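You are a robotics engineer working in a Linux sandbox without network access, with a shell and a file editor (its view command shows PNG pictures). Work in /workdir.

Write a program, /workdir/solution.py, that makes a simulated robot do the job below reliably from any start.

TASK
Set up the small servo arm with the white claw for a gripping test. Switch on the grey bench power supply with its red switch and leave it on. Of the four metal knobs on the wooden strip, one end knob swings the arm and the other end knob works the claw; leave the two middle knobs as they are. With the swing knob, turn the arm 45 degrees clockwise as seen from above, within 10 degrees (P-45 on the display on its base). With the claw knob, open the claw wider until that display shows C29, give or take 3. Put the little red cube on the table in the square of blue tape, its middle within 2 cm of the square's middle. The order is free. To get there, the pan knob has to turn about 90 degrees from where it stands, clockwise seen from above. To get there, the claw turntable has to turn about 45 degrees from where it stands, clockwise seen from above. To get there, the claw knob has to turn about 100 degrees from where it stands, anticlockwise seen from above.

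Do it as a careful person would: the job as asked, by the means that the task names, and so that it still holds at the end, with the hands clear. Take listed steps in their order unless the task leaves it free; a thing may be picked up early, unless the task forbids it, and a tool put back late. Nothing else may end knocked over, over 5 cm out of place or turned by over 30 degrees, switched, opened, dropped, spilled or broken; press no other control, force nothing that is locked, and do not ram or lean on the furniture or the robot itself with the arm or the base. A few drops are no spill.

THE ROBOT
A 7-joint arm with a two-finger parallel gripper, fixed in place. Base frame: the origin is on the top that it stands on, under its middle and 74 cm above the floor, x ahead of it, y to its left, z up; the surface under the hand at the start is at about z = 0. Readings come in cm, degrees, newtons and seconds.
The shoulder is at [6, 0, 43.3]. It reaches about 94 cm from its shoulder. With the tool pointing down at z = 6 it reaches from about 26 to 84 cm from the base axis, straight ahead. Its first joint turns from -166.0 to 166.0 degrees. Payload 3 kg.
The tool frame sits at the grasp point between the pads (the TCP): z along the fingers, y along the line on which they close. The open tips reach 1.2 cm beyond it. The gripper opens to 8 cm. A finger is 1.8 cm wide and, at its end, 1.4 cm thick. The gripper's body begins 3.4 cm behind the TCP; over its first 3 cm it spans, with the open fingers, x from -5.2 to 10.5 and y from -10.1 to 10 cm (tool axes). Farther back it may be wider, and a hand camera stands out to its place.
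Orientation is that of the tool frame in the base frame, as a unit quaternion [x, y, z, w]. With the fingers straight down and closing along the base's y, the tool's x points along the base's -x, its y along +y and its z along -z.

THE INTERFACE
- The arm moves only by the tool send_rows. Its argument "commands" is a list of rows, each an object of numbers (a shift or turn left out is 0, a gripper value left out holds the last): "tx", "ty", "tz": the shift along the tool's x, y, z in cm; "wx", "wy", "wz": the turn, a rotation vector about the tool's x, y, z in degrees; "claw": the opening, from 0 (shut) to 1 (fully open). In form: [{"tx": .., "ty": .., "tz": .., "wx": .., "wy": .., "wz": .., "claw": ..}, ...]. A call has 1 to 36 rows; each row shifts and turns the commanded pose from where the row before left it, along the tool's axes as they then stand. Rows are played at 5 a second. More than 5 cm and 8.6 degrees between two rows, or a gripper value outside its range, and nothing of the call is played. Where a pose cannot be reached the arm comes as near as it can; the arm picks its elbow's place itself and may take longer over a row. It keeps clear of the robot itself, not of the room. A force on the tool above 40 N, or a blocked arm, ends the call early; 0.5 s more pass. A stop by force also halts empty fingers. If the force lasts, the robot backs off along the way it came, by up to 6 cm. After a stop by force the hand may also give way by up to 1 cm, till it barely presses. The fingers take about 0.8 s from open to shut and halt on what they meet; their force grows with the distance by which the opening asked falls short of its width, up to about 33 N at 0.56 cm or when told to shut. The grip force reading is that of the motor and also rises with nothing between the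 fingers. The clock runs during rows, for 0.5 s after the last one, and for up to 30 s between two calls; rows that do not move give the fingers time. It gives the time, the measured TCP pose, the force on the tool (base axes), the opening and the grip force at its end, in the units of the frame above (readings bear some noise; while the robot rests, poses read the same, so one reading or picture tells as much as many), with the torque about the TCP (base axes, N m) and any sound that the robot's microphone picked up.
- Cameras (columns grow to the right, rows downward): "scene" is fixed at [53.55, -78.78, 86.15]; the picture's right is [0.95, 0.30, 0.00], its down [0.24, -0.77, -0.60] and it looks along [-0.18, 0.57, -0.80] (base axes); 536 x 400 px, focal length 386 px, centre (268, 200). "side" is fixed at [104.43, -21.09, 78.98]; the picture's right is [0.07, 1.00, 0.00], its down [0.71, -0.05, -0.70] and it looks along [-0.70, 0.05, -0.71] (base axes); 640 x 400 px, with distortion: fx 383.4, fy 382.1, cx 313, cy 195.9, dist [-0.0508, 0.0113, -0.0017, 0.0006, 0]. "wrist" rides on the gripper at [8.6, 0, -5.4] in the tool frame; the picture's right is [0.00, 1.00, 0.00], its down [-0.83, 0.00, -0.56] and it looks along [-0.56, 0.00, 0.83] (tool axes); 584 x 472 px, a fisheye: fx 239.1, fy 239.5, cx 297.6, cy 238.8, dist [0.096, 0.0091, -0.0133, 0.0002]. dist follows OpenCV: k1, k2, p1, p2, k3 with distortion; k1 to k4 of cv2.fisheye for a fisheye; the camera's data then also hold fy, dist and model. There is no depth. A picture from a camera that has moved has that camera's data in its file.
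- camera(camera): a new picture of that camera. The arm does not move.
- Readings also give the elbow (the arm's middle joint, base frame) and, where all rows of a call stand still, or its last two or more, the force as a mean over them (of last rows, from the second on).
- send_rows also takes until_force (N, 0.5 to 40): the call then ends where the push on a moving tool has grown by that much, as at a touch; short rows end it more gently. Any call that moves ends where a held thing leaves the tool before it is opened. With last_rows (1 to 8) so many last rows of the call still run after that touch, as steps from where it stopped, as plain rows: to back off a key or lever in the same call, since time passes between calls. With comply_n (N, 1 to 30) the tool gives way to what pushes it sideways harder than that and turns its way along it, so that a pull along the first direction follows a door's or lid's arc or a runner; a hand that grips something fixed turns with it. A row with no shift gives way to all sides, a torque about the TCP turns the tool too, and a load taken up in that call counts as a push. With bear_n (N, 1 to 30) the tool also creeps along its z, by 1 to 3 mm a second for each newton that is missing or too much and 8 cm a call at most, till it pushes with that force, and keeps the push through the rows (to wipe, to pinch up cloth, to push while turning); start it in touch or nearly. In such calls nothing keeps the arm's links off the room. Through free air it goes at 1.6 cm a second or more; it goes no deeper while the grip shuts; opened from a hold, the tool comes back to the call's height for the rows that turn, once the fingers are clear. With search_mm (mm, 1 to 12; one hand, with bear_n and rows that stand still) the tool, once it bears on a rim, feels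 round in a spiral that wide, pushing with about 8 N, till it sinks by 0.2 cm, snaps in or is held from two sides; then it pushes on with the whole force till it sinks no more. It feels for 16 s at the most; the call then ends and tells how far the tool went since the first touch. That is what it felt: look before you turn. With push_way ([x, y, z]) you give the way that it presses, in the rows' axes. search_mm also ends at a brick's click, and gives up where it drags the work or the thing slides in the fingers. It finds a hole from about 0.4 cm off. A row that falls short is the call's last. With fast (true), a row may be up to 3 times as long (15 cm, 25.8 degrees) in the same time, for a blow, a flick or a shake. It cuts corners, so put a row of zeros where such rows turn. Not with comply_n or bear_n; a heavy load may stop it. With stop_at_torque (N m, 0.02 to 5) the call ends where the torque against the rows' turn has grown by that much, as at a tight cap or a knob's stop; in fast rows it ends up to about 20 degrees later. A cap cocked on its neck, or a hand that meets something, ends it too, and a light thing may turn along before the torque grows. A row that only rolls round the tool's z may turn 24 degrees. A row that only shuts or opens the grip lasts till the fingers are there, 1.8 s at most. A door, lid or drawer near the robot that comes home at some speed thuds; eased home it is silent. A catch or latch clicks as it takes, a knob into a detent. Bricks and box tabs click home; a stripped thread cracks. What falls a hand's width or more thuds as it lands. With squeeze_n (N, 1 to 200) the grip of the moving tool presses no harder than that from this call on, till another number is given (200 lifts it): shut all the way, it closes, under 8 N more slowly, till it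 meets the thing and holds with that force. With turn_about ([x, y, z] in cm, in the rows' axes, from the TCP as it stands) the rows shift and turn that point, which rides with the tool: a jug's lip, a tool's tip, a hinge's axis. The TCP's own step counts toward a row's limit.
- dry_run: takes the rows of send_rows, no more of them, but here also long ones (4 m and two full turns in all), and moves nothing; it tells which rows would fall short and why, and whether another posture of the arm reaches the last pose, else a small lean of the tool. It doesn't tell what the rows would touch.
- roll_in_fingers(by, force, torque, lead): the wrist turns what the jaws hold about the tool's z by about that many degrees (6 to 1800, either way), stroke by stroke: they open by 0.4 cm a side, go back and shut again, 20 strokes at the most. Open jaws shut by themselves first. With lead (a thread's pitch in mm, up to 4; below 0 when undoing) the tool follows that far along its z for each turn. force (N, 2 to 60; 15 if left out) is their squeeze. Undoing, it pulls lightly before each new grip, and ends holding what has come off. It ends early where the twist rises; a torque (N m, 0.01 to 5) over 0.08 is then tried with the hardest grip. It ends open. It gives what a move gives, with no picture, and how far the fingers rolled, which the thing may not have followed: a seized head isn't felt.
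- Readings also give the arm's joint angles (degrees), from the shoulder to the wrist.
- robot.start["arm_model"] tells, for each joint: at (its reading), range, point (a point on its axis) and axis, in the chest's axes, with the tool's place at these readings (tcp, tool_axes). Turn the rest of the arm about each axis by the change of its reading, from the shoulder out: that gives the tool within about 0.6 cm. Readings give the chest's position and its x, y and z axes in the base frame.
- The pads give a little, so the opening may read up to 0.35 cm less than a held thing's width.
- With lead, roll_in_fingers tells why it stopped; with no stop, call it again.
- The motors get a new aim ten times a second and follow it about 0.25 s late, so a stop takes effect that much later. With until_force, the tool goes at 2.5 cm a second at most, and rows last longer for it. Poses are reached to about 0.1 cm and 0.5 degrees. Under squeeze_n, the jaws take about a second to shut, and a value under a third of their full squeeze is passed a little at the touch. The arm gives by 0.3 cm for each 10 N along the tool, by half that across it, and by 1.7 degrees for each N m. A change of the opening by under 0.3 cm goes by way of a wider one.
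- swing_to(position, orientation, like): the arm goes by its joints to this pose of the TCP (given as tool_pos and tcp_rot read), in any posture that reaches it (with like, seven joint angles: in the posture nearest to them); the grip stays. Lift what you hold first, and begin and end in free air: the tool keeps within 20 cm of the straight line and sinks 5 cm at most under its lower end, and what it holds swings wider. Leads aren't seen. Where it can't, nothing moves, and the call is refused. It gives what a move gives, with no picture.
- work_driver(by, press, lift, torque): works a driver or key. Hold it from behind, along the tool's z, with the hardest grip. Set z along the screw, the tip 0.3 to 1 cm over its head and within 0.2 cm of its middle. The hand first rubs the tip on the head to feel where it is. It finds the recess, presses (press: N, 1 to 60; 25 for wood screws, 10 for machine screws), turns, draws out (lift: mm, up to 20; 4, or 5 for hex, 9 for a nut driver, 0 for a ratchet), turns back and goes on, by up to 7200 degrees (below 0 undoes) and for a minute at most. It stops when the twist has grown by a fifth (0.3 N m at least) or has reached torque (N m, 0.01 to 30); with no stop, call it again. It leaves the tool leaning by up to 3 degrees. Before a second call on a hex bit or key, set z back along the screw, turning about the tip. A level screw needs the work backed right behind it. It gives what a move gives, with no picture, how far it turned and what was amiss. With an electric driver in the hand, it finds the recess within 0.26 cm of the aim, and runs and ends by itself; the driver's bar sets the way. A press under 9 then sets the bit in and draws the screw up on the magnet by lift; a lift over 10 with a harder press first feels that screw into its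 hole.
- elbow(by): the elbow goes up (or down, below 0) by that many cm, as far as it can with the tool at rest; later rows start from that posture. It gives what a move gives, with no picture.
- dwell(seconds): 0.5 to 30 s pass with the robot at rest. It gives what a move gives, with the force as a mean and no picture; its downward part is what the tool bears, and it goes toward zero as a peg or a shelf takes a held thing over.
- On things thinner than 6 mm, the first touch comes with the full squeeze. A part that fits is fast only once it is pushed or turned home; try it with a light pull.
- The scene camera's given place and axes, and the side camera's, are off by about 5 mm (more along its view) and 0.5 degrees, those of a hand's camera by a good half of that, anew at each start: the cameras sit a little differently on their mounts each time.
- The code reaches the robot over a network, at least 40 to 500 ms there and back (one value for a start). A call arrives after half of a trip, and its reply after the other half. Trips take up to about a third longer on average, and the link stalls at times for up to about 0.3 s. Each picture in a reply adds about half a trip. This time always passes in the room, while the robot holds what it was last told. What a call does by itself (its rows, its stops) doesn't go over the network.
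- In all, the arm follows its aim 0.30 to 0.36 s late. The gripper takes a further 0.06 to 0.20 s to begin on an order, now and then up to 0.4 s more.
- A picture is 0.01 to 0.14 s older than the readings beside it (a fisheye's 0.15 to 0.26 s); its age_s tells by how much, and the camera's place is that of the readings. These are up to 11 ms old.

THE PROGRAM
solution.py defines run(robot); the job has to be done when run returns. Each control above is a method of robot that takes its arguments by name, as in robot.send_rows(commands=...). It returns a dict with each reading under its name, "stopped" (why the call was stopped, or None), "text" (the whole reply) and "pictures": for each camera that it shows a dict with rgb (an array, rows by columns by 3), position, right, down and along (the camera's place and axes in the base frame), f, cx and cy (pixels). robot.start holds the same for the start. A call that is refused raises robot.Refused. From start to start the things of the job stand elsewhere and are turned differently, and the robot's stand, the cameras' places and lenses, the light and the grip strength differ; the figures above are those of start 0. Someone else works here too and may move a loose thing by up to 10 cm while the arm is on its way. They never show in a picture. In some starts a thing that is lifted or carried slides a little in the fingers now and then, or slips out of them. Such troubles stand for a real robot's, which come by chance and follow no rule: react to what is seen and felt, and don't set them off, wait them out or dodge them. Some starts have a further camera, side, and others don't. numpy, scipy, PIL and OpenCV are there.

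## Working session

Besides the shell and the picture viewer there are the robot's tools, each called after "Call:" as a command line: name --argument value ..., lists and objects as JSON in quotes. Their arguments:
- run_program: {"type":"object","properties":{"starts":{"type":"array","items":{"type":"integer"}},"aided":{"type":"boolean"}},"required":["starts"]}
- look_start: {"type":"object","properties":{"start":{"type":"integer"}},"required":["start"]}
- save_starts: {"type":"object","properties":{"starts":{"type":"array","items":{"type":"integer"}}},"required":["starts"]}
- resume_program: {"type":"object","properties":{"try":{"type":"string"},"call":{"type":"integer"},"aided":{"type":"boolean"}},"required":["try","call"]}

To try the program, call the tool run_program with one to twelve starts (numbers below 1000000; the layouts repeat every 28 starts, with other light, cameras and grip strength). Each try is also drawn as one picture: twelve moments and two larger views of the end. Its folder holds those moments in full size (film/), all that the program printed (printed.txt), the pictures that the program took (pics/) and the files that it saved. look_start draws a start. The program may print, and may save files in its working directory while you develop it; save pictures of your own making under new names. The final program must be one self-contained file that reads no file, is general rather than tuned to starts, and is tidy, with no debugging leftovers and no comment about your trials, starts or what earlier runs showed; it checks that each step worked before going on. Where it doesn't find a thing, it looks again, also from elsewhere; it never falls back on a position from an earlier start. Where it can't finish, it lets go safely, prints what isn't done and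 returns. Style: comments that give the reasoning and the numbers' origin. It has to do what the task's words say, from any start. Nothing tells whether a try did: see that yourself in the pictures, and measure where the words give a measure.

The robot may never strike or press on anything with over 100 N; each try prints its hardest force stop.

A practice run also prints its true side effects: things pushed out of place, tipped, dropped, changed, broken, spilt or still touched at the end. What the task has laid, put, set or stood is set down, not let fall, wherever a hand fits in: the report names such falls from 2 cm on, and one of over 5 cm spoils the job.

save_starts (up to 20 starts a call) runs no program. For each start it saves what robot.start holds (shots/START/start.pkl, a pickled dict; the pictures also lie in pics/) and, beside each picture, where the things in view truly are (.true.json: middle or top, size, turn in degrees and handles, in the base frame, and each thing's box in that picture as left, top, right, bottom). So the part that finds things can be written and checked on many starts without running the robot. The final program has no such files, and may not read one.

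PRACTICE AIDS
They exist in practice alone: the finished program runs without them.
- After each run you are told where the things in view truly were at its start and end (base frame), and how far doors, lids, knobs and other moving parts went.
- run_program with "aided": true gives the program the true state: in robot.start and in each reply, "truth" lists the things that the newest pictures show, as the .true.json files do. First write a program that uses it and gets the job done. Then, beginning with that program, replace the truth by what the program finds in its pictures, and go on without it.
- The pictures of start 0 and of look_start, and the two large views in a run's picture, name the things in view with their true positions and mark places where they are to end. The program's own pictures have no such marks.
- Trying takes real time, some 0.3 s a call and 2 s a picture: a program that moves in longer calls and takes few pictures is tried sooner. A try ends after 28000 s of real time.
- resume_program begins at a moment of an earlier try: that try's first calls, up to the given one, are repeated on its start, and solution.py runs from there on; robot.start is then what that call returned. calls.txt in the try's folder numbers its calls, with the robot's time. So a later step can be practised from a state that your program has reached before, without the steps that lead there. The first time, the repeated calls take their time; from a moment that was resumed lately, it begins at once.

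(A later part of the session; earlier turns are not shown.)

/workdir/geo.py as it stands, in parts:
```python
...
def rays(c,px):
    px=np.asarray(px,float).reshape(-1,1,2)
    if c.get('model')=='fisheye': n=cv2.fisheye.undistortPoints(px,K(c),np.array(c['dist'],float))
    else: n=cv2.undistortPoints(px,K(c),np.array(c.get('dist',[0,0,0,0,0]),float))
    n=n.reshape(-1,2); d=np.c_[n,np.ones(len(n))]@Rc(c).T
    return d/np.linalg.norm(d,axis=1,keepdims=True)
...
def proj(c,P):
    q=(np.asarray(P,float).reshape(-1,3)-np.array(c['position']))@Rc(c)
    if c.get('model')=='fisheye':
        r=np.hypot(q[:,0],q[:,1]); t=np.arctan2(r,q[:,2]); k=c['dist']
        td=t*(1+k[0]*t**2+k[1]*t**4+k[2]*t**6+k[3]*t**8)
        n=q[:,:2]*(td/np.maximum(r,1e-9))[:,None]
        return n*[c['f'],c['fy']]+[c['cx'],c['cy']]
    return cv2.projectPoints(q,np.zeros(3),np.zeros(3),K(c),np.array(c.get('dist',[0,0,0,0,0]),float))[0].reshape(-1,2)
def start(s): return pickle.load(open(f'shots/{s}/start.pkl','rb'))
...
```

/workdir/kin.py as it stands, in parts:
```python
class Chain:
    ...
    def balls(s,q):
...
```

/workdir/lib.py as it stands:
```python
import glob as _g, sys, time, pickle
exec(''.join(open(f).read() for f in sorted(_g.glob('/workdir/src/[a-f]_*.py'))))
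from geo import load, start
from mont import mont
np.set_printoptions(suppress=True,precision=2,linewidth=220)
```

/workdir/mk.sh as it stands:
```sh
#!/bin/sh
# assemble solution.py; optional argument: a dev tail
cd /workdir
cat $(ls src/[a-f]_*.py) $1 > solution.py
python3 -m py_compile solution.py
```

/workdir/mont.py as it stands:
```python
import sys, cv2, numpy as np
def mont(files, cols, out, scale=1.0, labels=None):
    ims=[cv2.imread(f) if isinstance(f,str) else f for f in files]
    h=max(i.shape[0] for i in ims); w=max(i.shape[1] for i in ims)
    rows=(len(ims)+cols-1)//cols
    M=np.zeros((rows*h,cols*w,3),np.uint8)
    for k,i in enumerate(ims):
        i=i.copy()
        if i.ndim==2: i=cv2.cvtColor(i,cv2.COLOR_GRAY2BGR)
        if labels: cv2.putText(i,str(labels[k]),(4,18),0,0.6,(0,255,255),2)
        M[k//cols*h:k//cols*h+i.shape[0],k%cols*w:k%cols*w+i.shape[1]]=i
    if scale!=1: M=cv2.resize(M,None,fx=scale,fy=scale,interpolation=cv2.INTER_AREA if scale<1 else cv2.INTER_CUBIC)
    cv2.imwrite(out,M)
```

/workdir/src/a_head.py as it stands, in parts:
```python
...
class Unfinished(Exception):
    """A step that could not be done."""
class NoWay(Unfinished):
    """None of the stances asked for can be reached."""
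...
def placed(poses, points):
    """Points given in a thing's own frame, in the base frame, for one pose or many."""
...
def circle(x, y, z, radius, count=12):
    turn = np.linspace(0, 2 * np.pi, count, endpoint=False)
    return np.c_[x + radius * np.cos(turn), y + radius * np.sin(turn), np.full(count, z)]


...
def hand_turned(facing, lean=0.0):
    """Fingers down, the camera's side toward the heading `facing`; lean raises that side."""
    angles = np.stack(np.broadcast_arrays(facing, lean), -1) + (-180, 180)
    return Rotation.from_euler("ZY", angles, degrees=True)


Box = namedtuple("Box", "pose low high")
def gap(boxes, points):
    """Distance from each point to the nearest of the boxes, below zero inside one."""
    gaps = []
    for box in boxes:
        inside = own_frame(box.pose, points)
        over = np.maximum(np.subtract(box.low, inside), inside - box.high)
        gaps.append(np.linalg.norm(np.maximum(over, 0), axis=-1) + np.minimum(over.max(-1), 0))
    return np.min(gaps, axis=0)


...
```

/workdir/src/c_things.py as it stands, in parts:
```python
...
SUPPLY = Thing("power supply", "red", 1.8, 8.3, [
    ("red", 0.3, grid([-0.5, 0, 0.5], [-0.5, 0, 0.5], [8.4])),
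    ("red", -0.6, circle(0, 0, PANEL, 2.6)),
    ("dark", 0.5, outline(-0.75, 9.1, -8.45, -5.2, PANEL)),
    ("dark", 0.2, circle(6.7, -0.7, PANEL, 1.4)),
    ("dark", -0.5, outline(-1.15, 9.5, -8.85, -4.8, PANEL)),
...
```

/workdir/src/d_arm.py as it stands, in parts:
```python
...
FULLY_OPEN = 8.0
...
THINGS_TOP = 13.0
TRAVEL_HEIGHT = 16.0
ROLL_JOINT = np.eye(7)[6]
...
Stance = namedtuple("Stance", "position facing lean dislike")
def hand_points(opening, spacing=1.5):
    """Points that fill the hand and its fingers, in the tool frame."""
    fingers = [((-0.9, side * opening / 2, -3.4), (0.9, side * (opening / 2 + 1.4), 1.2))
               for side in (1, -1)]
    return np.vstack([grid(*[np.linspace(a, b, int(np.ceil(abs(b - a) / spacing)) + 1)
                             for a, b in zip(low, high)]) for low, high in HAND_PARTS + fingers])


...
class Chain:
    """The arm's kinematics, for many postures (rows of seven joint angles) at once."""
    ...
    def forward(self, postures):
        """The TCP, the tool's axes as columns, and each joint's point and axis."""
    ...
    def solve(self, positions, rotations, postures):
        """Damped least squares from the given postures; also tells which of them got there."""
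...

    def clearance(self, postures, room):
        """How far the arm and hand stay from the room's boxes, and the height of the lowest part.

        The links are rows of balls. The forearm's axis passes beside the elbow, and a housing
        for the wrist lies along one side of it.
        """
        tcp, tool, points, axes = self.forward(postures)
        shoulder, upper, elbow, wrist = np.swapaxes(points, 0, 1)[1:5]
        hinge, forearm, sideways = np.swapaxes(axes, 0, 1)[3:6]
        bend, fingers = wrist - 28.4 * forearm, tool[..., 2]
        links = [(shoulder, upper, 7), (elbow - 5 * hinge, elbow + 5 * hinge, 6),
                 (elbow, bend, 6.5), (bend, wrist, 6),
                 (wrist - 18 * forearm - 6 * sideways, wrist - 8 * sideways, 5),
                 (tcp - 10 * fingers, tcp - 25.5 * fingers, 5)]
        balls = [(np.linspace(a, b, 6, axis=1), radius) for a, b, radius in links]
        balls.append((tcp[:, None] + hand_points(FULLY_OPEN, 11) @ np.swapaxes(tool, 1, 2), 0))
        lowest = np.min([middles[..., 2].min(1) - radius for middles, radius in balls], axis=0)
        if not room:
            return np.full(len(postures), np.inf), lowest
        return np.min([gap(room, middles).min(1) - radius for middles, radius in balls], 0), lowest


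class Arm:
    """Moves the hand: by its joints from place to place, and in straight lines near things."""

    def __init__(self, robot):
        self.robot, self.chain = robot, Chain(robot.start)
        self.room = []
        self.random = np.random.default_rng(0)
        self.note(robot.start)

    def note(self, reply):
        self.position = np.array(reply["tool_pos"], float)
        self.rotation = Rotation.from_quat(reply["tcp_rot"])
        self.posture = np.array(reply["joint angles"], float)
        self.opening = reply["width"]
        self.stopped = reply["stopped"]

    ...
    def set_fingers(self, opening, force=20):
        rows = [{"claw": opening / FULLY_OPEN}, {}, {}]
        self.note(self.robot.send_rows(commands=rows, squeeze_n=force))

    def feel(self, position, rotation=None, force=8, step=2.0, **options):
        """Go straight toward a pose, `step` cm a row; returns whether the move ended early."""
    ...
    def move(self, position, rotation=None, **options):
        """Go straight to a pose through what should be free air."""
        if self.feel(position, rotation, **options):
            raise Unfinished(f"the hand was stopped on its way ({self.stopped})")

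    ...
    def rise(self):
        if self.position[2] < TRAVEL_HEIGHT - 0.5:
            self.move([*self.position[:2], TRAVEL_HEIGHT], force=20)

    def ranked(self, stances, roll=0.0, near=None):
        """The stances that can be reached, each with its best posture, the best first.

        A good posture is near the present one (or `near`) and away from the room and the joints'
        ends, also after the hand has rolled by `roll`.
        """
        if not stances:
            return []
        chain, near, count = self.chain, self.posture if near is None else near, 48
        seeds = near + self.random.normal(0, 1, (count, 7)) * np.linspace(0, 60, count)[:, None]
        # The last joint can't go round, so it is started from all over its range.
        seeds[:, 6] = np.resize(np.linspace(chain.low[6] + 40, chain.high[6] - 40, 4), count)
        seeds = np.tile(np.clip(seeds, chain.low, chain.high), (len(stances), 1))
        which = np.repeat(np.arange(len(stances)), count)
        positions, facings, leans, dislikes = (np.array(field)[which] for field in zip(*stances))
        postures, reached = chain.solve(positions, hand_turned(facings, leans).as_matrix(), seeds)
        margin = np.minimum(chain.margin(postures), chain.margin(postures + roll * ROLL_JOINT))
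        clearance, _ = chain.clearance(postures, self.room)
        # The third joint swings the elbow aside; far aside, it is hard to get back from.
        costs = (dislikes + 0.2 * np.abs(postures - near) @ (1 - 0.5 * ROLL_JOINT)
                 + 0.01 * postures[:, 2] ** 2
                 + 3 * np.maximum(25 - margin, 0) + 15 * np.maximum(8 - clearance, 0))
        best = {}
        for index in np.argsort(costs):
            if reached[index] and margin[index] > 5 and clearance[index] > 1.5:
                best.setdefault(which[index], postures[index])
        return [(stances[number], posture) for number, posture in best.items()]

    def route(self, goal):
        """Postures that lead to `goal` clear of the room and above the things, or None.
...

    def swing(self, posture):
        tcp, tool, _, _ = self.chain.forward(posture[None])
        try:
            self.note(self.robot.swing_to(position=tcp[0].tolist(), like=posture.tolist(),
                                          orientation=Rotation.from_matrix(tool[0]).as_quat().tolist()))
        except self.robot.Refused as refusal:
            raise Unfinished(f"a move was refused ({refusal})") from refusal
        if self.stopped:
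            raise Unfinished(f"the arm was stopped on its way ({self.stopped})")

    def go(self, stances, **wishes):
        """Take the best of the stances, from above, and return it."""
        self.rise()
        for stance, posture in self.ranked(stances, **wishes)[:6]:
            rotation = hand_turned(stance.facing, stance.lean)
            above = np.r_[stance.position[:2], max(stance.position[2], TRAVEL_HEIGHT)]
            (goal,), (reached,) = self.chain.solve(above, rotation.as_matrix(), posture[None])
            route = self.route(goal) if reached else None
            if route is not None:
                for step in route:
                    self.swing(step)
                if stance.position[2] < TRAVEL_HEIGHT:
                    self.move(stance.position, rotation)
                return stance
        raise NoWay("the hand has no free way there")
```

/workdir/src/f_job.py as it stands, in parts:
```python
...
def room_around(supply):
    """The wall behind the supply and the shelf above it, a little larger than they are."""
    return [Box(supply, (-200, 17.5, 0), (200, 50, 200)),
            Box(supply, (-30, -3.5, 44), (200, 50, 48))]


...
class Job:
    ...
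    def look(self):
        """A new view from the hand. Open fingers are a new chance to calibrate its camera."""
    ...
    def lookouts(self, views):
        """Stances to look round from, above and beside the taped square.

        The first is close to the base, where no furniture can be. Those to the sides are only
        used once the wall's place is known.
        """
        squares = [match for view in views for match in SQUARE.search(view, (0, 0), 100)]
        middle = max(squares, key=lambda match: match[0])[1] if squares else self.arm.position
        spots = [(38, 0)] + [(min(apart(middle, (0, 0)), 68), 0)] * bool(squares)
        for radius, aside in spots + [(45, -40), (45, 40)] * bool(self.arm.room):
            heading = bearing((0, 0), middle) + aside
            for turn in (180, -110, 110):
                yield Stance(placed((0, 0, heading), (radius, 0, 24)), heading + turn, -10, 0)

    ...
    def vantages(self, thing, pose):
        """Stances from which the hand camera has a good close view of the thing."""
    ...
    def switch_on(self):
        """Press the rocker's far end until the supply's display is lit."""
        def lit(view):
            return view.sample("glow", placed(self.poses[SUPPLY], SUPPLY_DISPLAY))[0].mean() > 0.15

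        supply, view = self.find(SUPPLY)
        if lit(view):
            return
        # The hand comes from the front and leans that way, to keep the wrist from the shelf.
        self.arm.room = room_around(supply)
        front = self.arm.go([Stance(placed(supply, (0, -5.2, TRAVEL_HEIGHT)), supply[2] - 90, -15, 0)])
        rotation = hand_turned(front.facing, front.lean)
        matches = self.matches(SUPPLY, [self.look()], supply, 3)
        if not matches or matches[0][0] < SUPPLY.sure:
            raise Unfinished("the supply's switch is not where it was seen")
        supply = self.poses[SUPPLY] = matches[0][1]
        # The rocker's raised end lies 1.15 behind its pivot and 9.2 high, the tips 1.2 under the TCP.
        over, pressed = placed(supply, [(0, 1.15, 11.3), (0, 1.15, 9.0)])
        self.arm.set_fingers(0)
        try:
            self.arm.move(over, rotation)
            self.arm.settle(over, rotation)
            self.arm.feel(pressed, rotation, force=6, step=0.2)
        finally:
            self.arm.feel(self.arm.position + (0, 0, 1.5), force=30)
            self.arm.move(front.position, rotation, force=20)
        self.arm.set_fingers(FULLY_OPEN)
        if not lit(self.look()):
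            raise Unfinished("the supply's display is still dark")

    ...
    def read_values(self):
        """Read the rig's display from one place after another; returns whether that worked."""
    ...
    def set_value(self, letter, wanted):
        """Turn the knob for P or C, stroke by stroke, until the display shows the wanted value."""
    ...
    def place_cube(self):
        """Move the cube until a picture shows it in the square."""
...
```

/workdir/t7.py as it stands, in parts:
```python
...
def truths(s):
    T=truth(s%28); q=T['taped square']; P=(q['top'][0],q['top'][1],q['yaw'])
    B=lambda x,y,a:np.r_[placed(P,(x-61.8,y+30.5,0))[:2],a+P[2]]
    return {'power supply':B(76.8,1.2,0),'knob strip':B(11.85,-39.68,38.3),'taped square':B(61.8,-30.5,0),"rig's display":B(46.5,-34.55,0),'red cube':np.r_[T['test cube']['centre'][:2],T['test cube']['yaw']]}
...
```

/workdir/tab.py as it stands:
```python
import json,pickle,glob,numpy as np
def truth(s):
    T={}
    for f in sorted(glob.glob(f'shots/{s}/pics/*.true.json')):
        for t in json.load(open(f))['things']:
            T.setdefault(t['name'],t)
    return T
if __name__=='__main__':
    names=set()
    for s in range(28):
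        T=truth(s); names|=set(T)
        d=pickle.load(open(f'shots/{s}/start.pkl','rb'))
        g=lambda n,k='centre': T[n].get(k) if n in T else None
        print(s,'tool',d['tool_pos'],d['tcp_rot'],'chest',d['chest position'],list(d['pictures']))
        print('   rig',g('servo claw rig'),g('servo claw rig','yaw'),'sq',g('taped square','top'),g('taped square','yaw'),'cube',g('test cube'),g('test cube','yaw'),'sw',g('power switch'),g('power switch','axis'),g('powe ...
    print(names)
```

View /workdir/runs/007_start0/film.png

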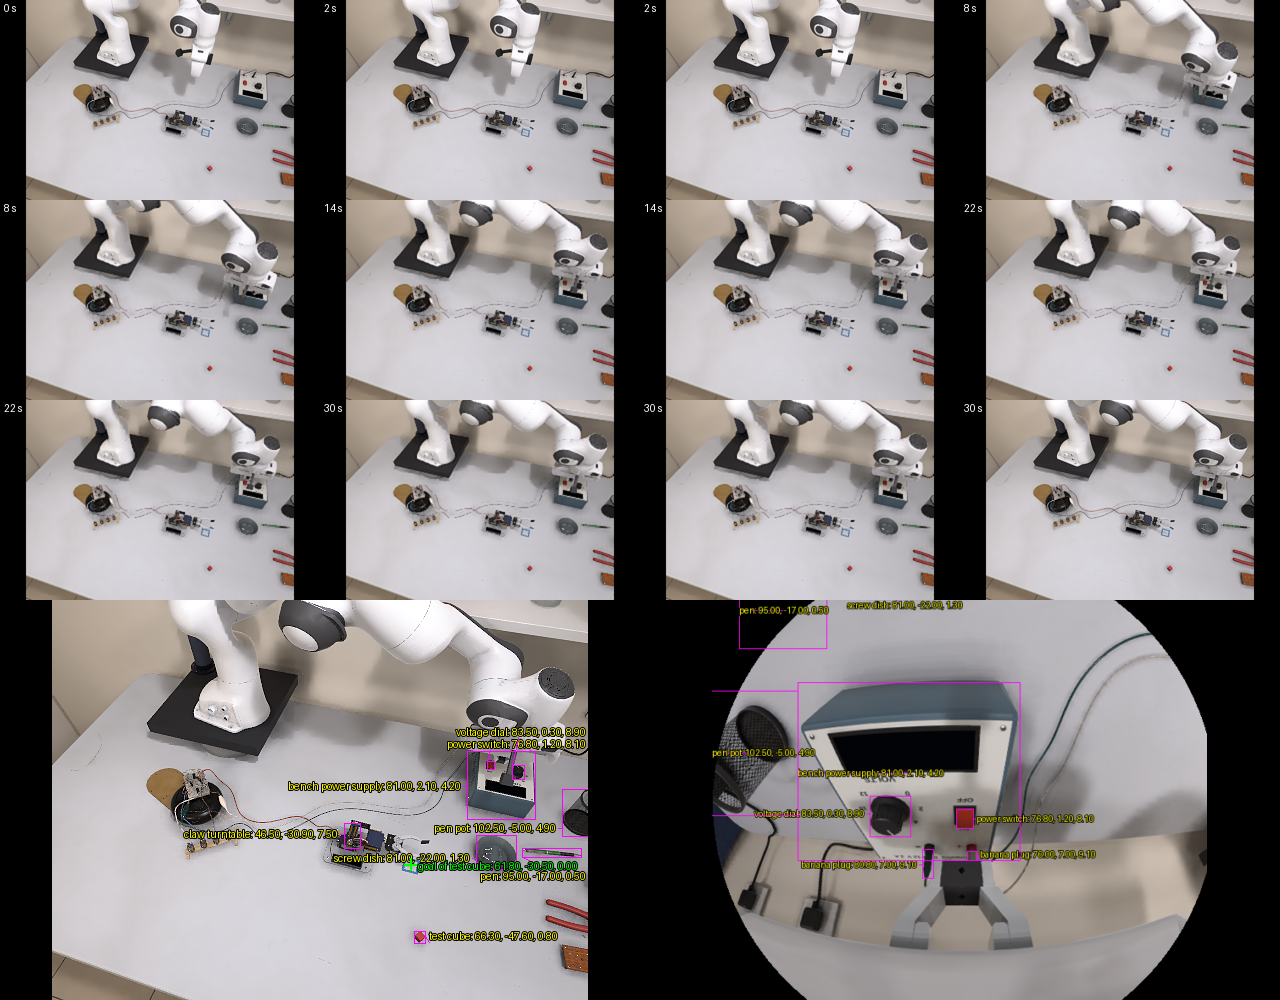

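```bash
cd /workdir; grep -v '^ ' runs/004_start1/printed.txt | grep -v dwell | cut -c1-150 | head -14; cat > t14.py <<'E'
from lib import *
from t7 import truths
d=start(0); ch=Chain(d); sp=truths(0)['power supply']
true=[Box(sp,(-28.8,-2.7,45),(200,50,47))]
for tcp,lean in (((76.8,-4,16),-15),((76.8,2.35,11.3),-15),((76.8,2.35,11.3),-25),((76.8,2.35,9.9),-25)):
  print(tcp,lean)
  for q3 in (0,10,20,30,40,50,60,70,80):
    ch.low[2]=q3-6.01; ch.high[2]=q3+6.01
    q=np.array([[-q3*.9,55+q3*.2,q3,83,-q3*.6,50,-85.]])
    for _ in range(3): q,ok=ch.solve(np.array(tcp),hand_turned(-90,lean).as_matrix(),q)
    print('   ',q[0].round(),ok,ch.clearance(q,true), ch.forward(q)[2][0,3])
E
python3 t14.py
```

```text
start 0.0 [32.57, -36.58, 24.88] [ 0.  0. -0.] [-52.3, 2.8, -1.7, 146.7, 0.2, 30.5, -54.1] [0.0, 0.4, 0.3] [-0.03, 0.02, 0.01] 8.0 0.1 None None
go [ 55. -22.  24.] 3.1 [54.94, -21.73, 24.21] [89.92  0.08 -0.24] [-39.5, 15.4, 15.2, 130.3, -7.3, 35.1, -108.7] [-1.1, -0.7, -0.1] [0.0, 0.0, 0.01] 
swing 5.4 [76.78, -3.99, 16.02] [89.84 -0.02 14.95] [-42.3, 64.0, 48.3, 83.1, -35.2, 53.5, -80.5] [0.5, -1.1, 0.1] [-0.01, -0.03, -0.01] 8.0 0.0 None 
go [76.8  1.2 13. ] 8.4 [76.9, 1.12, 13.07] [89.83  0.06 15.03] [-37.2, 66.3, 46.3, 82.8, -36.2, 49.9, -76.7] [0.7, -0.5, 0.9] [0.0, 0.01, 0.0] 0.0 33
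go [76.8   2.35 10.6 ] 10.6 [76.9, 2.17, 10.76] [89.83  0.06 15.03] [-35.3, 68.5, 44.9, 81.6, -36.8, 48.2, -76.2] [0.2, -0.1, -0.3] [0.01, -0.01, -0.0
go [76.8   2.35  9.  ] 13.8 [76.84, 2.33, 9.91] [89.91  0.07 15.02] [-34.8, 69.3, 44.3, 81.2, -36.9, 47.5, -76.2] [0.4, 0.2, 0.0] [-0.02, 0.0, 0.01] 0
t: 13.8
tool_pos: [76.84, 2.33, 9.91]
tcp_rot: [-0.701, 0.702, 0.093, 0.092]
ft_force: [0.4, 0.2, 0.0]
ft_torque: [-0.02, 0.0, 0.01]
width: 0.0
grasp_force: 33.8
joint angles: [-34.8, 69.3, 44.3, 81.2, -36.9, 47.5, -76.2]
(76.8, -4, 16) -15
    [  -6.   50.    0.   84.   20.   49. -109.] [ True] (array([-1.93]), array([14.61])) [35.28 -3.07 57.41]
    [ -14.   50.   10.   85.   10.   48. -104.] [ True] (array([-0.19]), array([14.61])) [34.94 -5.72 57.28]
    [-22.  52.  20.  85.  -1.  48. -98.] [ True] (array([1.54]), array([14.61])) [34.54 -8.46 56.73]
    [-30.  55.  30.  84. -13.  48. -92.] [ True] (array([3.37]), array([14.61])) [ 34.04 -11.25  55.67]
    [-37.  59.  40.  84. -25.  51. -86.] [ True] (array([5.09]), array([14.61])) [ 33.47 -14.02  54.04]
    [-43.  65.  50.  83. -37.  54. -80.] [ True] (array([5.09]), array([14.61])) [ 32.81 -16.61  51.76]
    [-49.  73.  60.  82. -50.  60. -75.] [ True] (array([5.09]), array([14.61])) [ 32.12 -18.8   48.84]
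    [-52.  81.  70.  81. -63.  66. -71.] [ True] (array([5.09]), array([14.61])) [ 31.45 -20.36  45.38]
    [-55.  90.  80.  80. -75.  74. -68.] [ True] (array([5.09]), array([14.61])) [ 30.86 -21.12  41.59]
(76.8, 2.35, 11.3) -15
    [  -1.   55.    0.   83.   22.   44. -106.] [ True] (array([-5.59]), array([9.91])) [36.51 -0.3  54.91]
    [  -9.   55.   10.   84.   10.   43. -100.] [ True] (array([-4.6]), array([9.91])) [36.4  -3.2  54.77]
    [-17.  57.  20.  84.  -3.  42. -93.] [ True] (array([-2.21]), array([9.91])) [36.17 -6.2  54.12]
    [-25.  60.  30.  84. -16.  43. -86.] [ True] (array([0.35]), array([9.91])) [35.81 -9.23 52.9 ]
    [-32.  65.  40.  83. -30.  46. -79.] [ True] (array([2.98]), array([9.91])) [ 35.31 -12.13  51.05]
    [-38.  71.  50.  82. -43.  51. -73.] [ True] (array([4.48]), array([9.91])) [ 34.67 -14.71  48.56]
    [-44.  79.  60.  81. -56.  57. -68.] [ True] (array([4.48]), array([9.91])) [ 33.93 -16.77  45.5 ]
    [-47.  87.  70.  80. -69.  64. -65.] [ True] (array([4.48]), array([9.91])) [ 33.14 -18.12  42.  ]
    [-50.  93.  80.  79. -79.  70. -63.] [False] (array([1.55]), array([12.85])) [ 32.57 -18.74  40.21]
(76.8, 2.35, 11.3) -25
    [  -3.   56.    0.   81.   34.   49. -116.] [ True] (array([-4.83]), array([9.83])) [36.75 -1.4  54.19]
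    [ -10.   56.   10.   82.   23.   47. -111.] [ True] (array([-2.93]), array([9.83])) [36.54 -4.15 54.08]
    [ -18.   58.   20.   83.   11.   45. -105.] [ True] (array([-0.66]), array([9.83])) [36.21 -7.03 53.5 ]
    [-26.  61.  30.  83.  -2.  44. -98.] [ True] (array([1.86]), array([9.83])) [ 35.73 -10.02  52.33]
    [-34.  66.  40.  82. -16.  45. -90.] [ True] (array([4.59]), array([9.83])) [ 35.09 -12.99  50.47]
    [-40.  72.  50.  81. -31.  49. -83.] [ True] (array([7.37]), array([9.83])) [ 34.29 -15.65  47.86]
    [-46.  80.  60.  80. -46.  54. -77.] [ True] (array([7.65]), array([9.83])) [ 33.39 -17.73  44.63]
    [-49.  89.  70.  79. -60.  61. -72.] [ True] (array([7.65]), array([9.83])) [ 32.46 -19.    41.01]
    [-52.  93.  80.  79. -69.  66. -70.] [False] (array([4.13]), array([14.33])) [ 31.93 -19.62  40.21]
(76.8, 2.35, 9.9) -25
    [  -3.   58.    0.   80.   34.   49. -117.] [ True] (array([-5.36]), array([8.43])) [37.07 -1.39 53.23]
    [ -10.   58.   10.   81.   23.   46. -112.] [ True] (array([-2.84]), array([8.43])) [36.86 -4.16 53.12]
    [ -18.   60.   20.   82.   11.   44. -105.] [ True] (array([-0.14]), array([8.43])) [36.51 -7.07 52.52]
    [-26.  63.  30.  82.  -3.  44. -98.] [ True] (array([2.44]), array([8.43])) [ 36.   -10.08  51.32]
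    [-33.  68.  40.  81. -17.  45. -90.] [ True] (array([5.22]), array([8.43])) [ 35.31 -13.03  49.41]
    [-40.  74.  50.  80. -33.  48. -83.] [ True] (array([8.04]), array([8.43])) [ 34.46 -15.63  46.78]
    [-45.  82.  60.  79. -47.  54. -77.] [ True] (array([8.85]), array([8.43])) [ 33.5  -17.61  43.57]
    [-49.  91.  70.  78. -61.  60. -72.] [ True] (array([8.85]), array([8.43])) [ 32.53 -18.77  40.02]
    [-51.  93.  80.  78. -70.  65. -70.] [False] (array([4.09]), array([14.37])) [ 32.04 -19.46  40.21]
```

```bash
cd /workdir; cat > t15.py <<'E'
from lib import *
from t7 import truths
class Fake:
    class Refused(Exception): pass
    def __init__(s,d): s.start=d; s.log=[]
    def swing_to(s,position,orientation,like):
        s.log.append(np.array(like)); return dict(tool_pos=position,tcp_rot=orientation,width=8,stopped=None,**{'joint angles':like})
for s in (3,10,11,14,20,23,2,12,6,21,24):
    d=start(s); sp=truths(s)['power supply']; r=Fake(d); a=Arm(r); a.room=room_around(sp)
    st=Stance(placed(sp,(-3,-14,18)),sp[2]-100,-15,0)
    (_,q),=a.ranked([st])
    R=[a.route(q) for _ in range(10)]
    print(s,a.posture,a.chain.clearance(a.posture[None],a.room),q.round(),sum(r is not None for r in R))
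    for rt in R[:2]:
        if rt is not None: print('      ',a.chain.forward(rt)[0].round().tolist())
E
python3 t15.py
```

```text
3 [  7.9 -24.4   2.3 162.3   1.4  42.2   8.9] (array([1.22]), array([30.6])) [-38.  49.  29.  92.  -9.  46. -91.] 3
10 [  9.2 -12.    2.  164.9   0.9  27.1  10.3] (array([1.3]), array([23.59])) [-33.  47.  23.  92.  -2.  45. -95.] 2
       [[34.0, -8.0, 15.0], [56.0, -11.0, 15.0], [74.0, -13.0, 18.0]]
11 [  6.  -21.1   2.4 163.5   1.4  37.6   7.1] (array([1.06]), array([28.44])) [-33.  47.  23.  92.  -3.  45. -95.] 4
       [[33.0, -8.0, 17.0], [55.0, -11.0, 16.0], [74.0, -13.0, 18.0]]
14 [  9.  -13.8   1.1 166.8   0.6  27.    9.5] (array([2.26]), array([23.59])) [-33.  47.  23.  92.  -3.  45. -95.] 2
20 [ -4.8   4.6  -1.5 151.7   0.3  23.7  -6.5] (array([-2.58]), array([20.38])) [-35.  47.  25.  92.  -5.  45. -93.] 10
       [[53.0, -50.0, 33.0], [74.0, -13.0, 18.0]]
       [[53.0, -33.0, 20.0], [74.0, -13.0, 18.0]]
23 [ -5.4 -12.8   0.2 165.    0.1  27.8  -5.3] (array([-3.75]), array([23.92])) [-42.  42.  30. 105.  -7.  40. -93.] 10
       [[44.0, -48.0, 37.0], [69.0, -13.0, 18.0]]
       [[38.0, -47.0, 20.0], [56.0, -32.0, 16.0], [69.0, -13.0, 18.0]]
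2 [-11.9 -15.4  -0.3 164.5  -0.2  30.9 -12.1] (array([0.29]), array([25.38])) [-39.  40.  27. 105.  -3.  40. -95.] 10
       [[46.0, -47.0, 39.0], [69.0, -13.0, 18.0]]
       [[44.0, -31.0, 24.0], [69.0, -13.0, 18.0]]
12 [ 22.5 -10.4 -35.9 149.9  -9.7  39.   -5.3] (array([1.93]), array([28.92])) [-41.  50.  33.  92. -13.  46. -88.] 10
       [[45.0, -24.0, 28.0], [37.0, -37.0, 24.0], [57.0, -28.0, 19.0], [74.0, -13.0, 18.0]]
       [[52.0, -27.0, 31.0], [49.0, -44.0, 27.0], [63.0, -30.0, 19.0], [74.0, -13.0, 18.0]]
6 [ 56.5 -15.5  50.7 165.7  27.3  26.9  81.5] (array([-1.77]), array([22.31])) [ 62.  39.  21. 106.   3.  38. -94.] 9
       [[21.0, 29.0, 25.0], [18.0, 48.0, 24.0], [13.0, 64.0, 18.0]]
       [[17.0, 27.0, 21.0], [17.0, 47.0, 21.0], [13.0, 64.0, 18.0]]
21 [ 79.2  -5.4  13.3 154.5   2.4  30.8  90.3] (array([-2.81]), array([24.83])) [ 61.  39.  22. 106.   3.  37. -94.] 10
       [[58.0, 31.0, 56.0], [42.0, 54.0, 37.0], [13.0, 64.0, 18.0]]
       [[34.0, 54.0, 28.0], [13.0, 64.0, 18.0]]
24 [ 73.8  -9.   18.7 154.    5.1  34.6  88. ] (array([-2.57]), array([26.91])) [ 61.  39.  21. 106.   3.  38. -94.] 10
       [[55.0, 33.0, 59.0], [40.0, 55.0, 39.0], [13.0, 64.0, 18.0]]
       [[32.0, 55.0, 30.0], [13.0, 64.0, 18.0]]
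```

```bash
cd /workdir; cat > t16.py <<'E'
from lib import *
from geo import proj
ims=[];lab=[]
for s in range(28):
    if s in (2,13,15,17,23,26,6,21,24): continue
    d=start(s)
    for k in ('scene','side'):
        c=d['pictures'][k]; P=np.array([[48,-1.5,47],[48,-1.5,45],[50,-1.5,47],[52,-1.5,47],[60,-1.5,47],[48,8,47],[48,18,47]]); px=proj(c,P); u,v=px[0]
        if 40<u<c['rgb'].shape[1]-40 and 25<v<375:
            M=np.array([[4,0,160-4*u],[0,4,120-4*v]]); im=cv2.warpAffine(c['rgb'][:,:,::-1].copy(),M,(320,240),flags=cv2.INTER_CUBIC)
            for p in px: cv2.circle(im,tuple(int(x) for x in M@np.r_[p,1]),2,(0,0,255),-1)
            ims.append(im); lab.append(f'{s}{k}')
print(len(ims)); mont(ims[:16],4,'v/a.png',labels=lab)
E
python3 t16.py
```

```text
20
```

View /workdir/v/a.png

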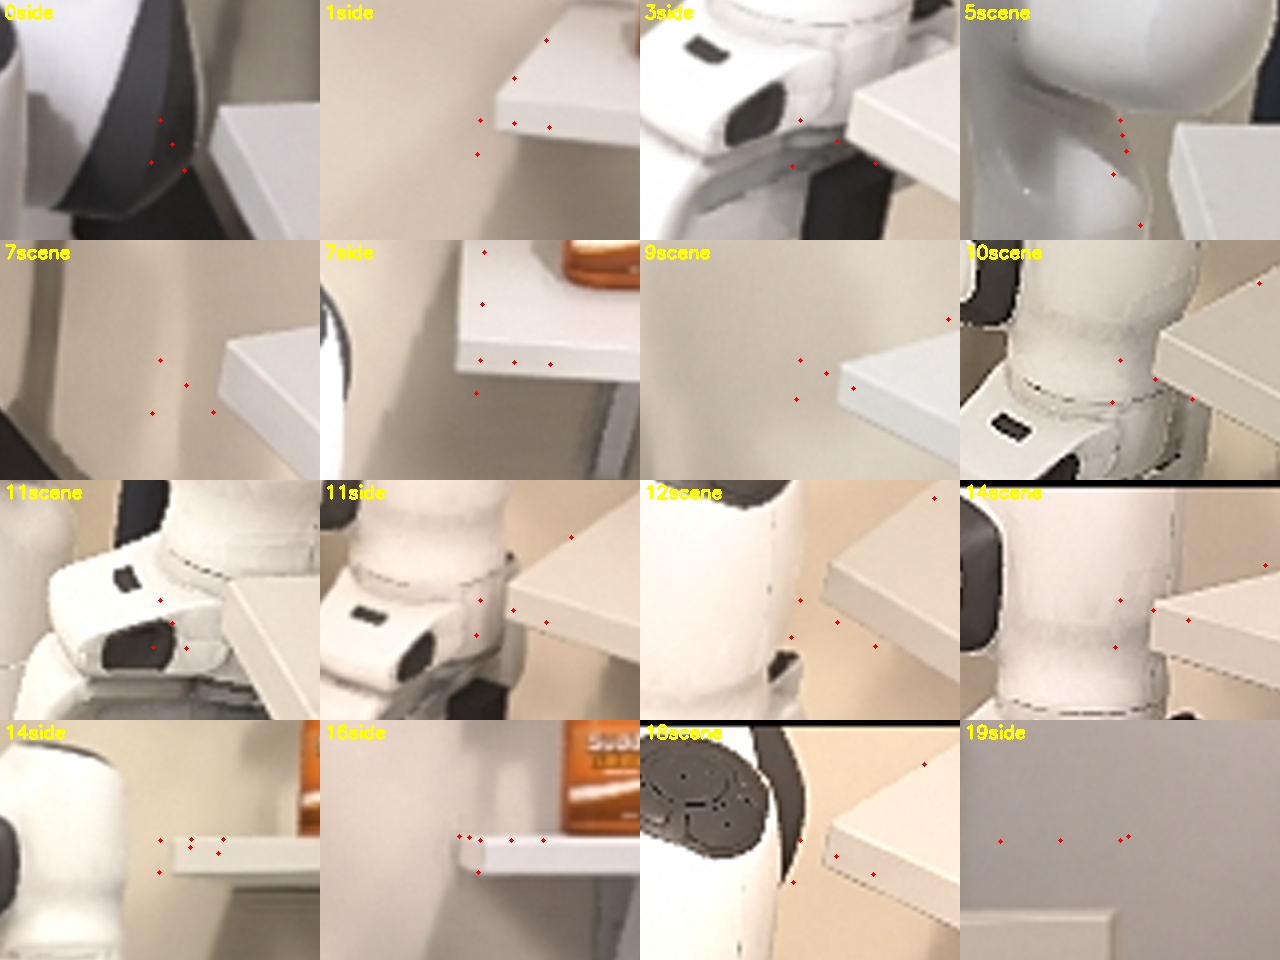

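```bash
cd /workdir; cat > t17.py <<'E'
from lib import *
from geo import proj, rays
O={(0,'side'):(215,106),(1,'side'):(178,96),(3,'side'):(212,91),(5,'scene'):(218,125),(7,'scene'):(226,103),(7,'side'):(138,97),(9,'scene'):(200,125),(10,'scene'):(200,93),(11,'scene'):(228,100),(11,'side'):(192,103),(12,'scene'):(188,83),(14,'scene'):(193,124),(14,'side'):(173,118),(16,'side'):(160,120),(18,'scene'):(188,108)}
A=np.zeros((3,3)); b=np.zeros(3); L=[]
for (s,k),p in O.items():
    c=start(s)['pictures'][k]; u=proj(c,[[48,-1.5,47]])[0]+(np.array(p)-(160,120))/4; d=rays(c,u)[0]; M=np.eye(3)-np.outer(d,d); A+=M; b+=M@np.array(c['position']); L.append((M,np.array(c['position'])))
x=np.linalg.solve(A,b); print(x,np.array([np.linalg.norm(M@(x-o)) for M,o in L]))
E
python3 t17.py
```

```text
[47.91  1.   47.1 ] [0.4  0.81 0.37 0.42 0.11 1.29 0.87 0.16 0.52 0.46 0.43 0.69 0.4  0.3  0.51]
```

```bash
cd /workdir; python3 - <<'E'
s=open('/workdir/src/d_arm.py').read()
i=s.index('    def clearance('); j=s.index('class Arm:')
s=s[:i]+'''    def judge(self, postures, room):
        """How awkward each posture is, its clearance from the room, and its lowest part's height.

        The links are rows of balls. The forearm's axis passes beside the elbow, and a housing
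        for the wrist lies along one side of it. Every link likes to have 9 cm of air, and every
        joint 25 degrees of range, because the elbow drifts when the robot follows rows.
        """
        tcp, tool, points, axes = self.forward(postures)
        shoulder, upper, elbow, wrist = np.swapaxes(points, 0, 1)[1:5]
        hinge, forearm, sideways = np.swapaxes(axes, 0, 1)[3:6]
        bend, fingers = wrist - 28.4 * forearm, tool[..., 2]
        links = [(shoulder, upper, 7), (elbow - 5 * hinge, elbow + 5 * hinge, 6),
                 (elbow, bend, 6.5), (bend, wrist, 6),
                 (wrist - 18 * forearm - 6 * sideways, wrist - 8 * sideways, 5),
                 (tcp - 10 * fingers, tcp - 25.5 * fingers, 5)]
        parts = [(np.linspace(a, b, 6, axis=1), radius) for a, b, radius in links]
        parts.append((tcp[:, None] + hand_points(FULLY_OPEN, 21) @ np.swapaxes(tool, 1, 2), 0))
        gaps = np.array([gap(room, middles).min(1) - radius for middles, radius in parts])
        lowest = np.min([middles[..., 2].min(1) - radius for middles, radius in parts], axis=0)
        awkward = 15 * np.maximum(9 - gaps, 0).sum(0) + 3 * np.maximum(25 - self.margin(postures), 0)
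        return awkward, gaps.min(0), lowest


'''+s[j:]
i=s.index('        margin = np.minimum(chain.margin(postures)'); j=s.index('    def swing(')
s=s[:i]+'''        awkward, clearance, _ = chain.judge(postures, self.room)
        margin = chain.margin(postures + roll * ROLL_JOINT)
        # The third joint swings the elbow aside; far aside, it is hard to get back from.
        costs = (dislikes + awkward + 3 * np.maximum(25 - margin, 0) * bool(roll)
                 + 0.2 * np.abs(postures - near) @ (1 - 0.5 * ROLL_JOINT) + 0.01 * postures[:, 2] ** 2)
        best = {}
        for index in np.argsort(costs):
            if reached[index] and margin[index] > 5 and clearance[index] > 2:
                best.setdefault(which[index], postures[index])
        return [(stances[number], posture) for number, posture in best.items()]

    def route(self, goal):
        """Postures that lead to `goal` clear of the room and above the things, or None.

        The direct way is bent at two postures, at random and ever less, and the best is kept each
        time. From a tight place, a way has to do no more than come hardly any nearer.
        """
        def rate(keys):
            way = np.concatenate(np.linspace(keys[:, :-1], keys[:, 1:], 10).transpose(2, 0, 1, 3))
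            awkward, clearance, lowest = (values.reshape(len(way), -1) for values in
                                          self.chain.judge(way.reshape(-1, 7), self.room))
            fault = (np.maximum(min(clearance[0, 0] - 0.5, 2) - clearance.min(0), 0)
                     + np.maximum(min(lowest[0, 0] - 0.5, THINGS_TOP) - lowest.min(0), 0))
            lengths = np.linalg.norm(np.diff(way, axis=0) * (1 - 0.7 * ROLL_JOINT), axis=-1)
            return (lengths * (1 + awkward[1:] / 150)).sum(0) + 100 * fault, fault, clearance.min(0)

        best = np.linspace(self.posture, goal, 4)
        _, (fault,), (clearance,) = rate(best[None])
        if fault == 0 and clearance > 5:
            best = best[[0, -1]]
        else:
            for spread in np.geomspace(20, 2, 10):
                keys = np.tile(best, (80, 1, 1))
                bends = self.random.normal(0, spread, (79, 2, 7)) * (self.random.random((79, 1, 7)) < 0.5)
                keys[1:, 1:3] = np.clip(keys[1:, 1:3] + bends, self.chain.low + 5, self.chain.high - 5)
                costs, faults, _ = rate(keys)
                best, fault = keys[np.argmin(costs)], faults[np.argmin(costs)]
        if fault > 0.2:
            return None
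        # Short legs keep the robot's own way from one posture to the next close to this one.
        return np.vstack([np.linspace(a, b, int(np.abs(b - a)[:6].max() / 45) + 2)[1:]
                          for a, b in itertools.pairwise(best)])

'''+s[j:]
i=s.index('    def swing(')
s=s[:i]+'''    def swing(self, posture):
        """Go to a posture by the joints; returns False if the robot knows no way there."""
        (tcp,), (tool,), _, _ = self.chain.forward(posture[None])
        try:
            self.note(self.robot.swing_to(position=tcp.tolist(), like=posture.tolist(),
                                          orientation=Rotation.from_matrix(tool).as_quat().tolist()))
        except self.robot.Refused:
            return False
        if self.stopped:
            raise Unfinished(f"the arm was stopped on its way ({self.stopped})")
        return True

    def hop(self, stance):
        """A short swing to a stance close by. Unlike rows, it puts the elbow where it is wanted."""
        for _, posture in self.ranked([stance]):
            if np.abs(posture - self.posture).max() < 40 and self.swing(posture):
                return
        raise NoWay("the hand has no free way there")

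    def go(self, stances, **wishes):
        """Take the best of the stances, from above, and return it."""
        self.rise()
        for stance, posture in self.ranked(stances, **wishes)[:3] * 2:
            rotation = hand_turned(stance.facing, stance.lean)
            above = np.r_[stance.position[:2], max(stance.position[2], TRAVEL_HEIGHT)]
            (goal,), (reached,) = self.chain.solve(above, rotation.as_matrix(), posture[None])
            route = self.route(goal) if reached else None
            if route is not None and all(self.swing(step) for step in route):
                if stance.position[2] < TRAVEL_HEIGHT:
                    self.move(stance.position, rotation)
                return stance
        raise NoWay("the hand has no free way there")
'''
open('/workdir/src/d_arm.py','w').write(s)

s=open('/workdir/src/a_head.py').read()
s=s.replace('''    gaps = []
    for box in boxes:''','''    gaps = [np.full(np.shape(points)[:-1], 100.0)]
    for box in boxes:''')
open('/workdir/src/a_head.py','w').write(s)

s=open('/workdir/src/f_job.py').read()
s=s.replace("Box(supply, (-30, -3.5, 44), (200, 50, 48))","Box(supply, (-29.5, -1.2, 44), (200, 50, 48))")
s=s.replace("spots = [(38, 0)]","spots = [(42, 0)]")
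i=s.index("        # The hand comes from the front and leans"); j=s.index("        self.arm.set_fingers(FULLY_OPEN)\n        if not lit(")
s=s[:i]+'''        # The hand comes from the front and leans that way, to keep the wrist from the shelf.
        self.arm.room = room_around(supply)
        self.arm.set_fingers(0)
        front = self.arm.go([Stance(placed(supply, (0, -5, TRAVEL_HEIGHT)), supply[2] - 90, -17, 0)])
        matches = self.matches(SUPPLY, [self.look()], supply, 3)
        if not matches or matches[0][0] < SUPPLY.sure:
            raise Unfinished("the supply's switch is not where it was seen")
        supply = self.poses[SUPPLY] = matches[0][1]
        # The rocker's raised end lies 1.15 behind its pivot and 9.2 high, the tips 1.2 under the TCP.
        over, pressed = placed(supply, [(0, 1.15, 11.2), (0, 1.15, 9.2)])
        try:
            self.arm.hop(front._replace(position=over))
            self.arm.feel(pressed, force=6, step=0.25)
            self.arm.move(self.arm.position + (0, 0, 1.5), force=30)
        finally:
            self.arm.hop(front)
        self.arm.go(self.vantages(SUPPLY, supply))
'''+s[j:]
open('/workdir/src/f_job.py','w').write(s)
E
cat > t15.py <<'E'
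from lib import *
from t7 import truths
class Fake:
    class Refused(Exception): pass
    def __init__(s,d): s.start=d; s.log=[]
    def swing_to(s,position,orientation,like):
        s.log.append(np.array(like)); return dict(tool_pos=position,tcp_rot=orientation,width=8,stopped=None,**{'joint angles':like})
rng=np.random.default_rng(1)
for s in (3,10,11,14,20,23,2,12,6,21,24,0,8,17):
  for rep in range(2):
    d=start(s); sp=truths(s)['power supply']; r=Fake(d); a=Arm(r); a.room=room_around(sp+rng.normal(0,1,3)); a.random=np.random.default_rng(rep)
    true=[Box(sp,(-28.9,-0.2,45),(200,50,47)),Box(sp,(-200,18,0),(200,50,200))]
    r.log=[a.posture]; t0=time.time()
    a.go([Stance(placed(sp,(-3,-14,18)),sp[2]-100,-15,0)]); n=len(r.log); t=time.time()-t0
    a.room=room_around(sp)
    f=a.go([Stance(placed(sp,(0,-5,16)),sp[2]-90,-17,0)]); q=a.posture
    a.hop(f._replace(position=placed(sp,(0,1.15,11.2))))
    L=r.log; c=np.array([a.chain.judge(np.linspace(x,y,30),true)[1].min() for x,y in zip(L,L[1:])])
    print(s,'%.1fs start %.1f'%(t,a.chain.judge(L[0][None],true)[1][0]),c,a.chain.forward(np.array(L[1:n-1]))[0].round().astype(int).tolist() if n>2 else '',q[2].round(),a.posture.round())
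E
python3 t15.py
```

```text
3 0.4s start 2.3 [ 2.01  9.08 12.21  9.58  9.58 12.21  8.1   6.19] [[35, -8, 26], [50, -21, 27], [60, -34, 22]] 51.0 [-41.  74.  53.  81. -45.  52. -73.]
3 0.4s start 2.3 [ 2.13  9.35 10.4  10.16  8.1   6.2 ] [[34, -8, 24], [50, -17, 26], [63, -25, 25]] 47.0 [-42.  75.  55.  81. -48.  53. -72.]
10 0.4s start 2.3 [ 2.01 10.44 10.62 10.53  8.1   6.19] [[35, -9, 21], [53, -19, 26], [68, -27, 32]] 52.0 [-41.  74.  53.  81. -46.  52. -73.]
10 0.4s start 2.3 [ 1.29  9.7  12.2  10.57  8.1   6.19] [[40, -10, 23], [52, -21, 30], [61, -32, 36]] 50.0 [-40.  73.  53.  81. -45.  51. -74.]
11 0.4s start 2.2 [ 1.81  9.73 10.83 10.16  8.1   6.19] [[35, -10, 24], [52, -18, 24], [67, -26, 21]] 50.0 [-41.  74.  54.  81. -46.  52. -73.]
11 0.4s start 2.2 [ 1.79 10.51 11.13 10.43  8.1   6.19] [[33, -12, 22], [50, -18, 22], [66, -22, 19]] 49.0 [-40.  73.  52.  81. -44.  51. -74.]
14 0.4s start 3.1 [ 3.06 11.05 12.2  10.59  8.1   6.19] [[34, -11, 21], [48, -19, 24], [61, -27, 26]] 53.0 [-41.  74.  54.  81. -46.  52. -73.]
14 0.4s start 3.1 [ 2.87 10.31 11.06  9.69  9.69 12.2   8.1   6.19] [[36, -11, 21], [51, -18, 27], [63, -25, 34]] 54.0 [-41.  75.  55.  81. -47.  53. -72.]
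20 0.4s start 0.7 [ 0.72 12.21 12.05  8.1   6.19] [[45, -25, 18], [63, -21, 17]] 53.0 [-41.  74.  54.  81. -47.  52. -73.]
20 0.4s start 0.7 [ 0.72 10.91 10.06  8.1   6.2 ] [[47, -19, 21], [66, -20, 19]] 47.0 [-41.  75.  55.  81. -47.  53. -73.]
23 0.4s start -0.3 [-0.34 12.06 10.97  8.1   6.2 ] [[41, -20, 24], [52, -21, 20]] 52.0 [-51.  73.  58.  95. -55.  50. -66.]
23 0.4s start -0.3 [-0.34 12.19 10.12  8.1   6.21] [[43, -21, 24], [60, -20, 20]] 51.0 [-50.  73.  57.  95. -54.  49. -67.]
2 0.4s start 3.8 [ 3.76 12.2  11.88  8.1   6.2 ] [[40, -24, 22], [55, -23, 19]] 53.0 [-51.  74.  59.  95. -56.  50. -66.]
2 0.4s start 3.8 [ 3.76 10.99 10.11  8.1   6.21] [[41, -17, 25], [59, -22, 22]] 50.0 [-50.  73.  57.  95. -54.  49. -67.]
12 0.4s start 4.9 [ 4.88 12.17 12.    8.1   6.19] [[44, -25, 28], [59, -26, 20]] 49.0 [-40.  73.  53.  81. -45.  51. -74.]
12 0.4s start 4.9 [ 4.88 10.54 10.24  8.1   6.2 ] [[45, -27, 27], [59, -21, 19]] 48.0 [-42.  76.  56.  81. -49.  53. -72.]
6 0.4s start -0.6 [-0.62 11.57 10.96 10.96 12.99  8.1   6.18] [[14, 33, 20], [22, 56, 25]] 50.0 [ 49.  70.  53.  93. -48.  45. -65.]
6 0.4s start -0.6 [-0.66  8.76 10.31 10.31 14.34  8.1   6.18] [[13, 37, 24], [17, 55, 26]] 50.0 [ 48.  71.  54.  93. -50.  46. -64.]
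21 0.4s start 0.5 [ 0.49 14.01 11.22  8.1   6.2 ] [[26, 43, 24], [20, 55, 22]] 45.0 [ 49.  70.  53.  93. -48.  45. -65.]
21 0.4s start 0.5 [ 0.49 13.76 10.17 10.17 14.22  8.1   6.18] [[27, 44, 25], [21, 56, 21]] 49.0 [ 48.  70.  54.  93. -49.  46. -64.]
24 0.4s start 0.8 [ 0.75 13.79 10.35 10.19 10.25  8.1   6.19] [[25, 43, 24], [20, 54, 21]] 46.0 [ 49.  70.  54.  93. -49.  46. -64.]
24 0.4s start 0.8 [ 0.75 13.49 10.26 10.26 14.29  8.1   6.18] [[25, 46, 24], [19, 57, 20]] 49.0 [ 48.  71.  54.  93. -50.  46. -64.]
0 0.0s start 7.3 [7.03 9.32 8.1  6.2 ] [[65, -12, 24]] 49.0 [-41.  75.  55.  81. -47.  53. -73.]
0 0.0s start 7.3 [7.03 9.32 8.1  6.19] [[65, -12, 24]] 52.0 [-41.  75.  54.  81. -47.  52. -73.]
8 0.0s start 12.2 [12.19  9.75  9.75 12.19  8.1   6.19] [[51, -38, 24]] 52.0 [-42.  75.  55.  81. -48.  53. -72.]
8 0.0s start 12.2 [12.19  9.93  9.93 12.19  8.1   6.19] [[51, -38, 24]] 52.0 [-40.  72.  51.  82. -43.  51. -74.]
17 0.0s start 8.1 [ 8.15 10.8   8.1   6.21] [[41, -40, 24]] 52.0 [-51.  74.  59.  95. -56.  50. -66.]
17 0.0s start 8.1 [ 8.15 11.58  8.1   6.21] [[41, -40, 23]] 51.0 [-51.  74.  58.  95. -55.  50. -66.]
```

```bash
cd /workdir; cat > dev2.py <<'E'

def run(robot):
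    np.set_printoptions(suppress=True,precision=2)
    job=Job(robot); arm=job.arm
    sw=arm.swing
    def swing(q):
        r=sw(q); print('   swing',r,q.round(),'dq',np.abs(q-arm.posture).max().round(1),arm.position); return r
    arm.swing=swing
    fe=arm.feel
    def feel(p,*a,**k):
        r=fe(p,*a,**k); print('     feel',arm.position-p,arm.posture.round(),arm.chain.judge(arm.posture[None],arm.room)[1],arm.stopped or ''); return r
    arm.feel=feel
    job.switch_on()
    print('mount',job.mount_error,job.mount_fit)
    job.read_values()
    job.set_value('C',29)
    job.set_value('P',-45)
    job.place_cube()
    job.set_value('P',-45)
E
./mk.sh dev2.py
```

```text
(no output)
```

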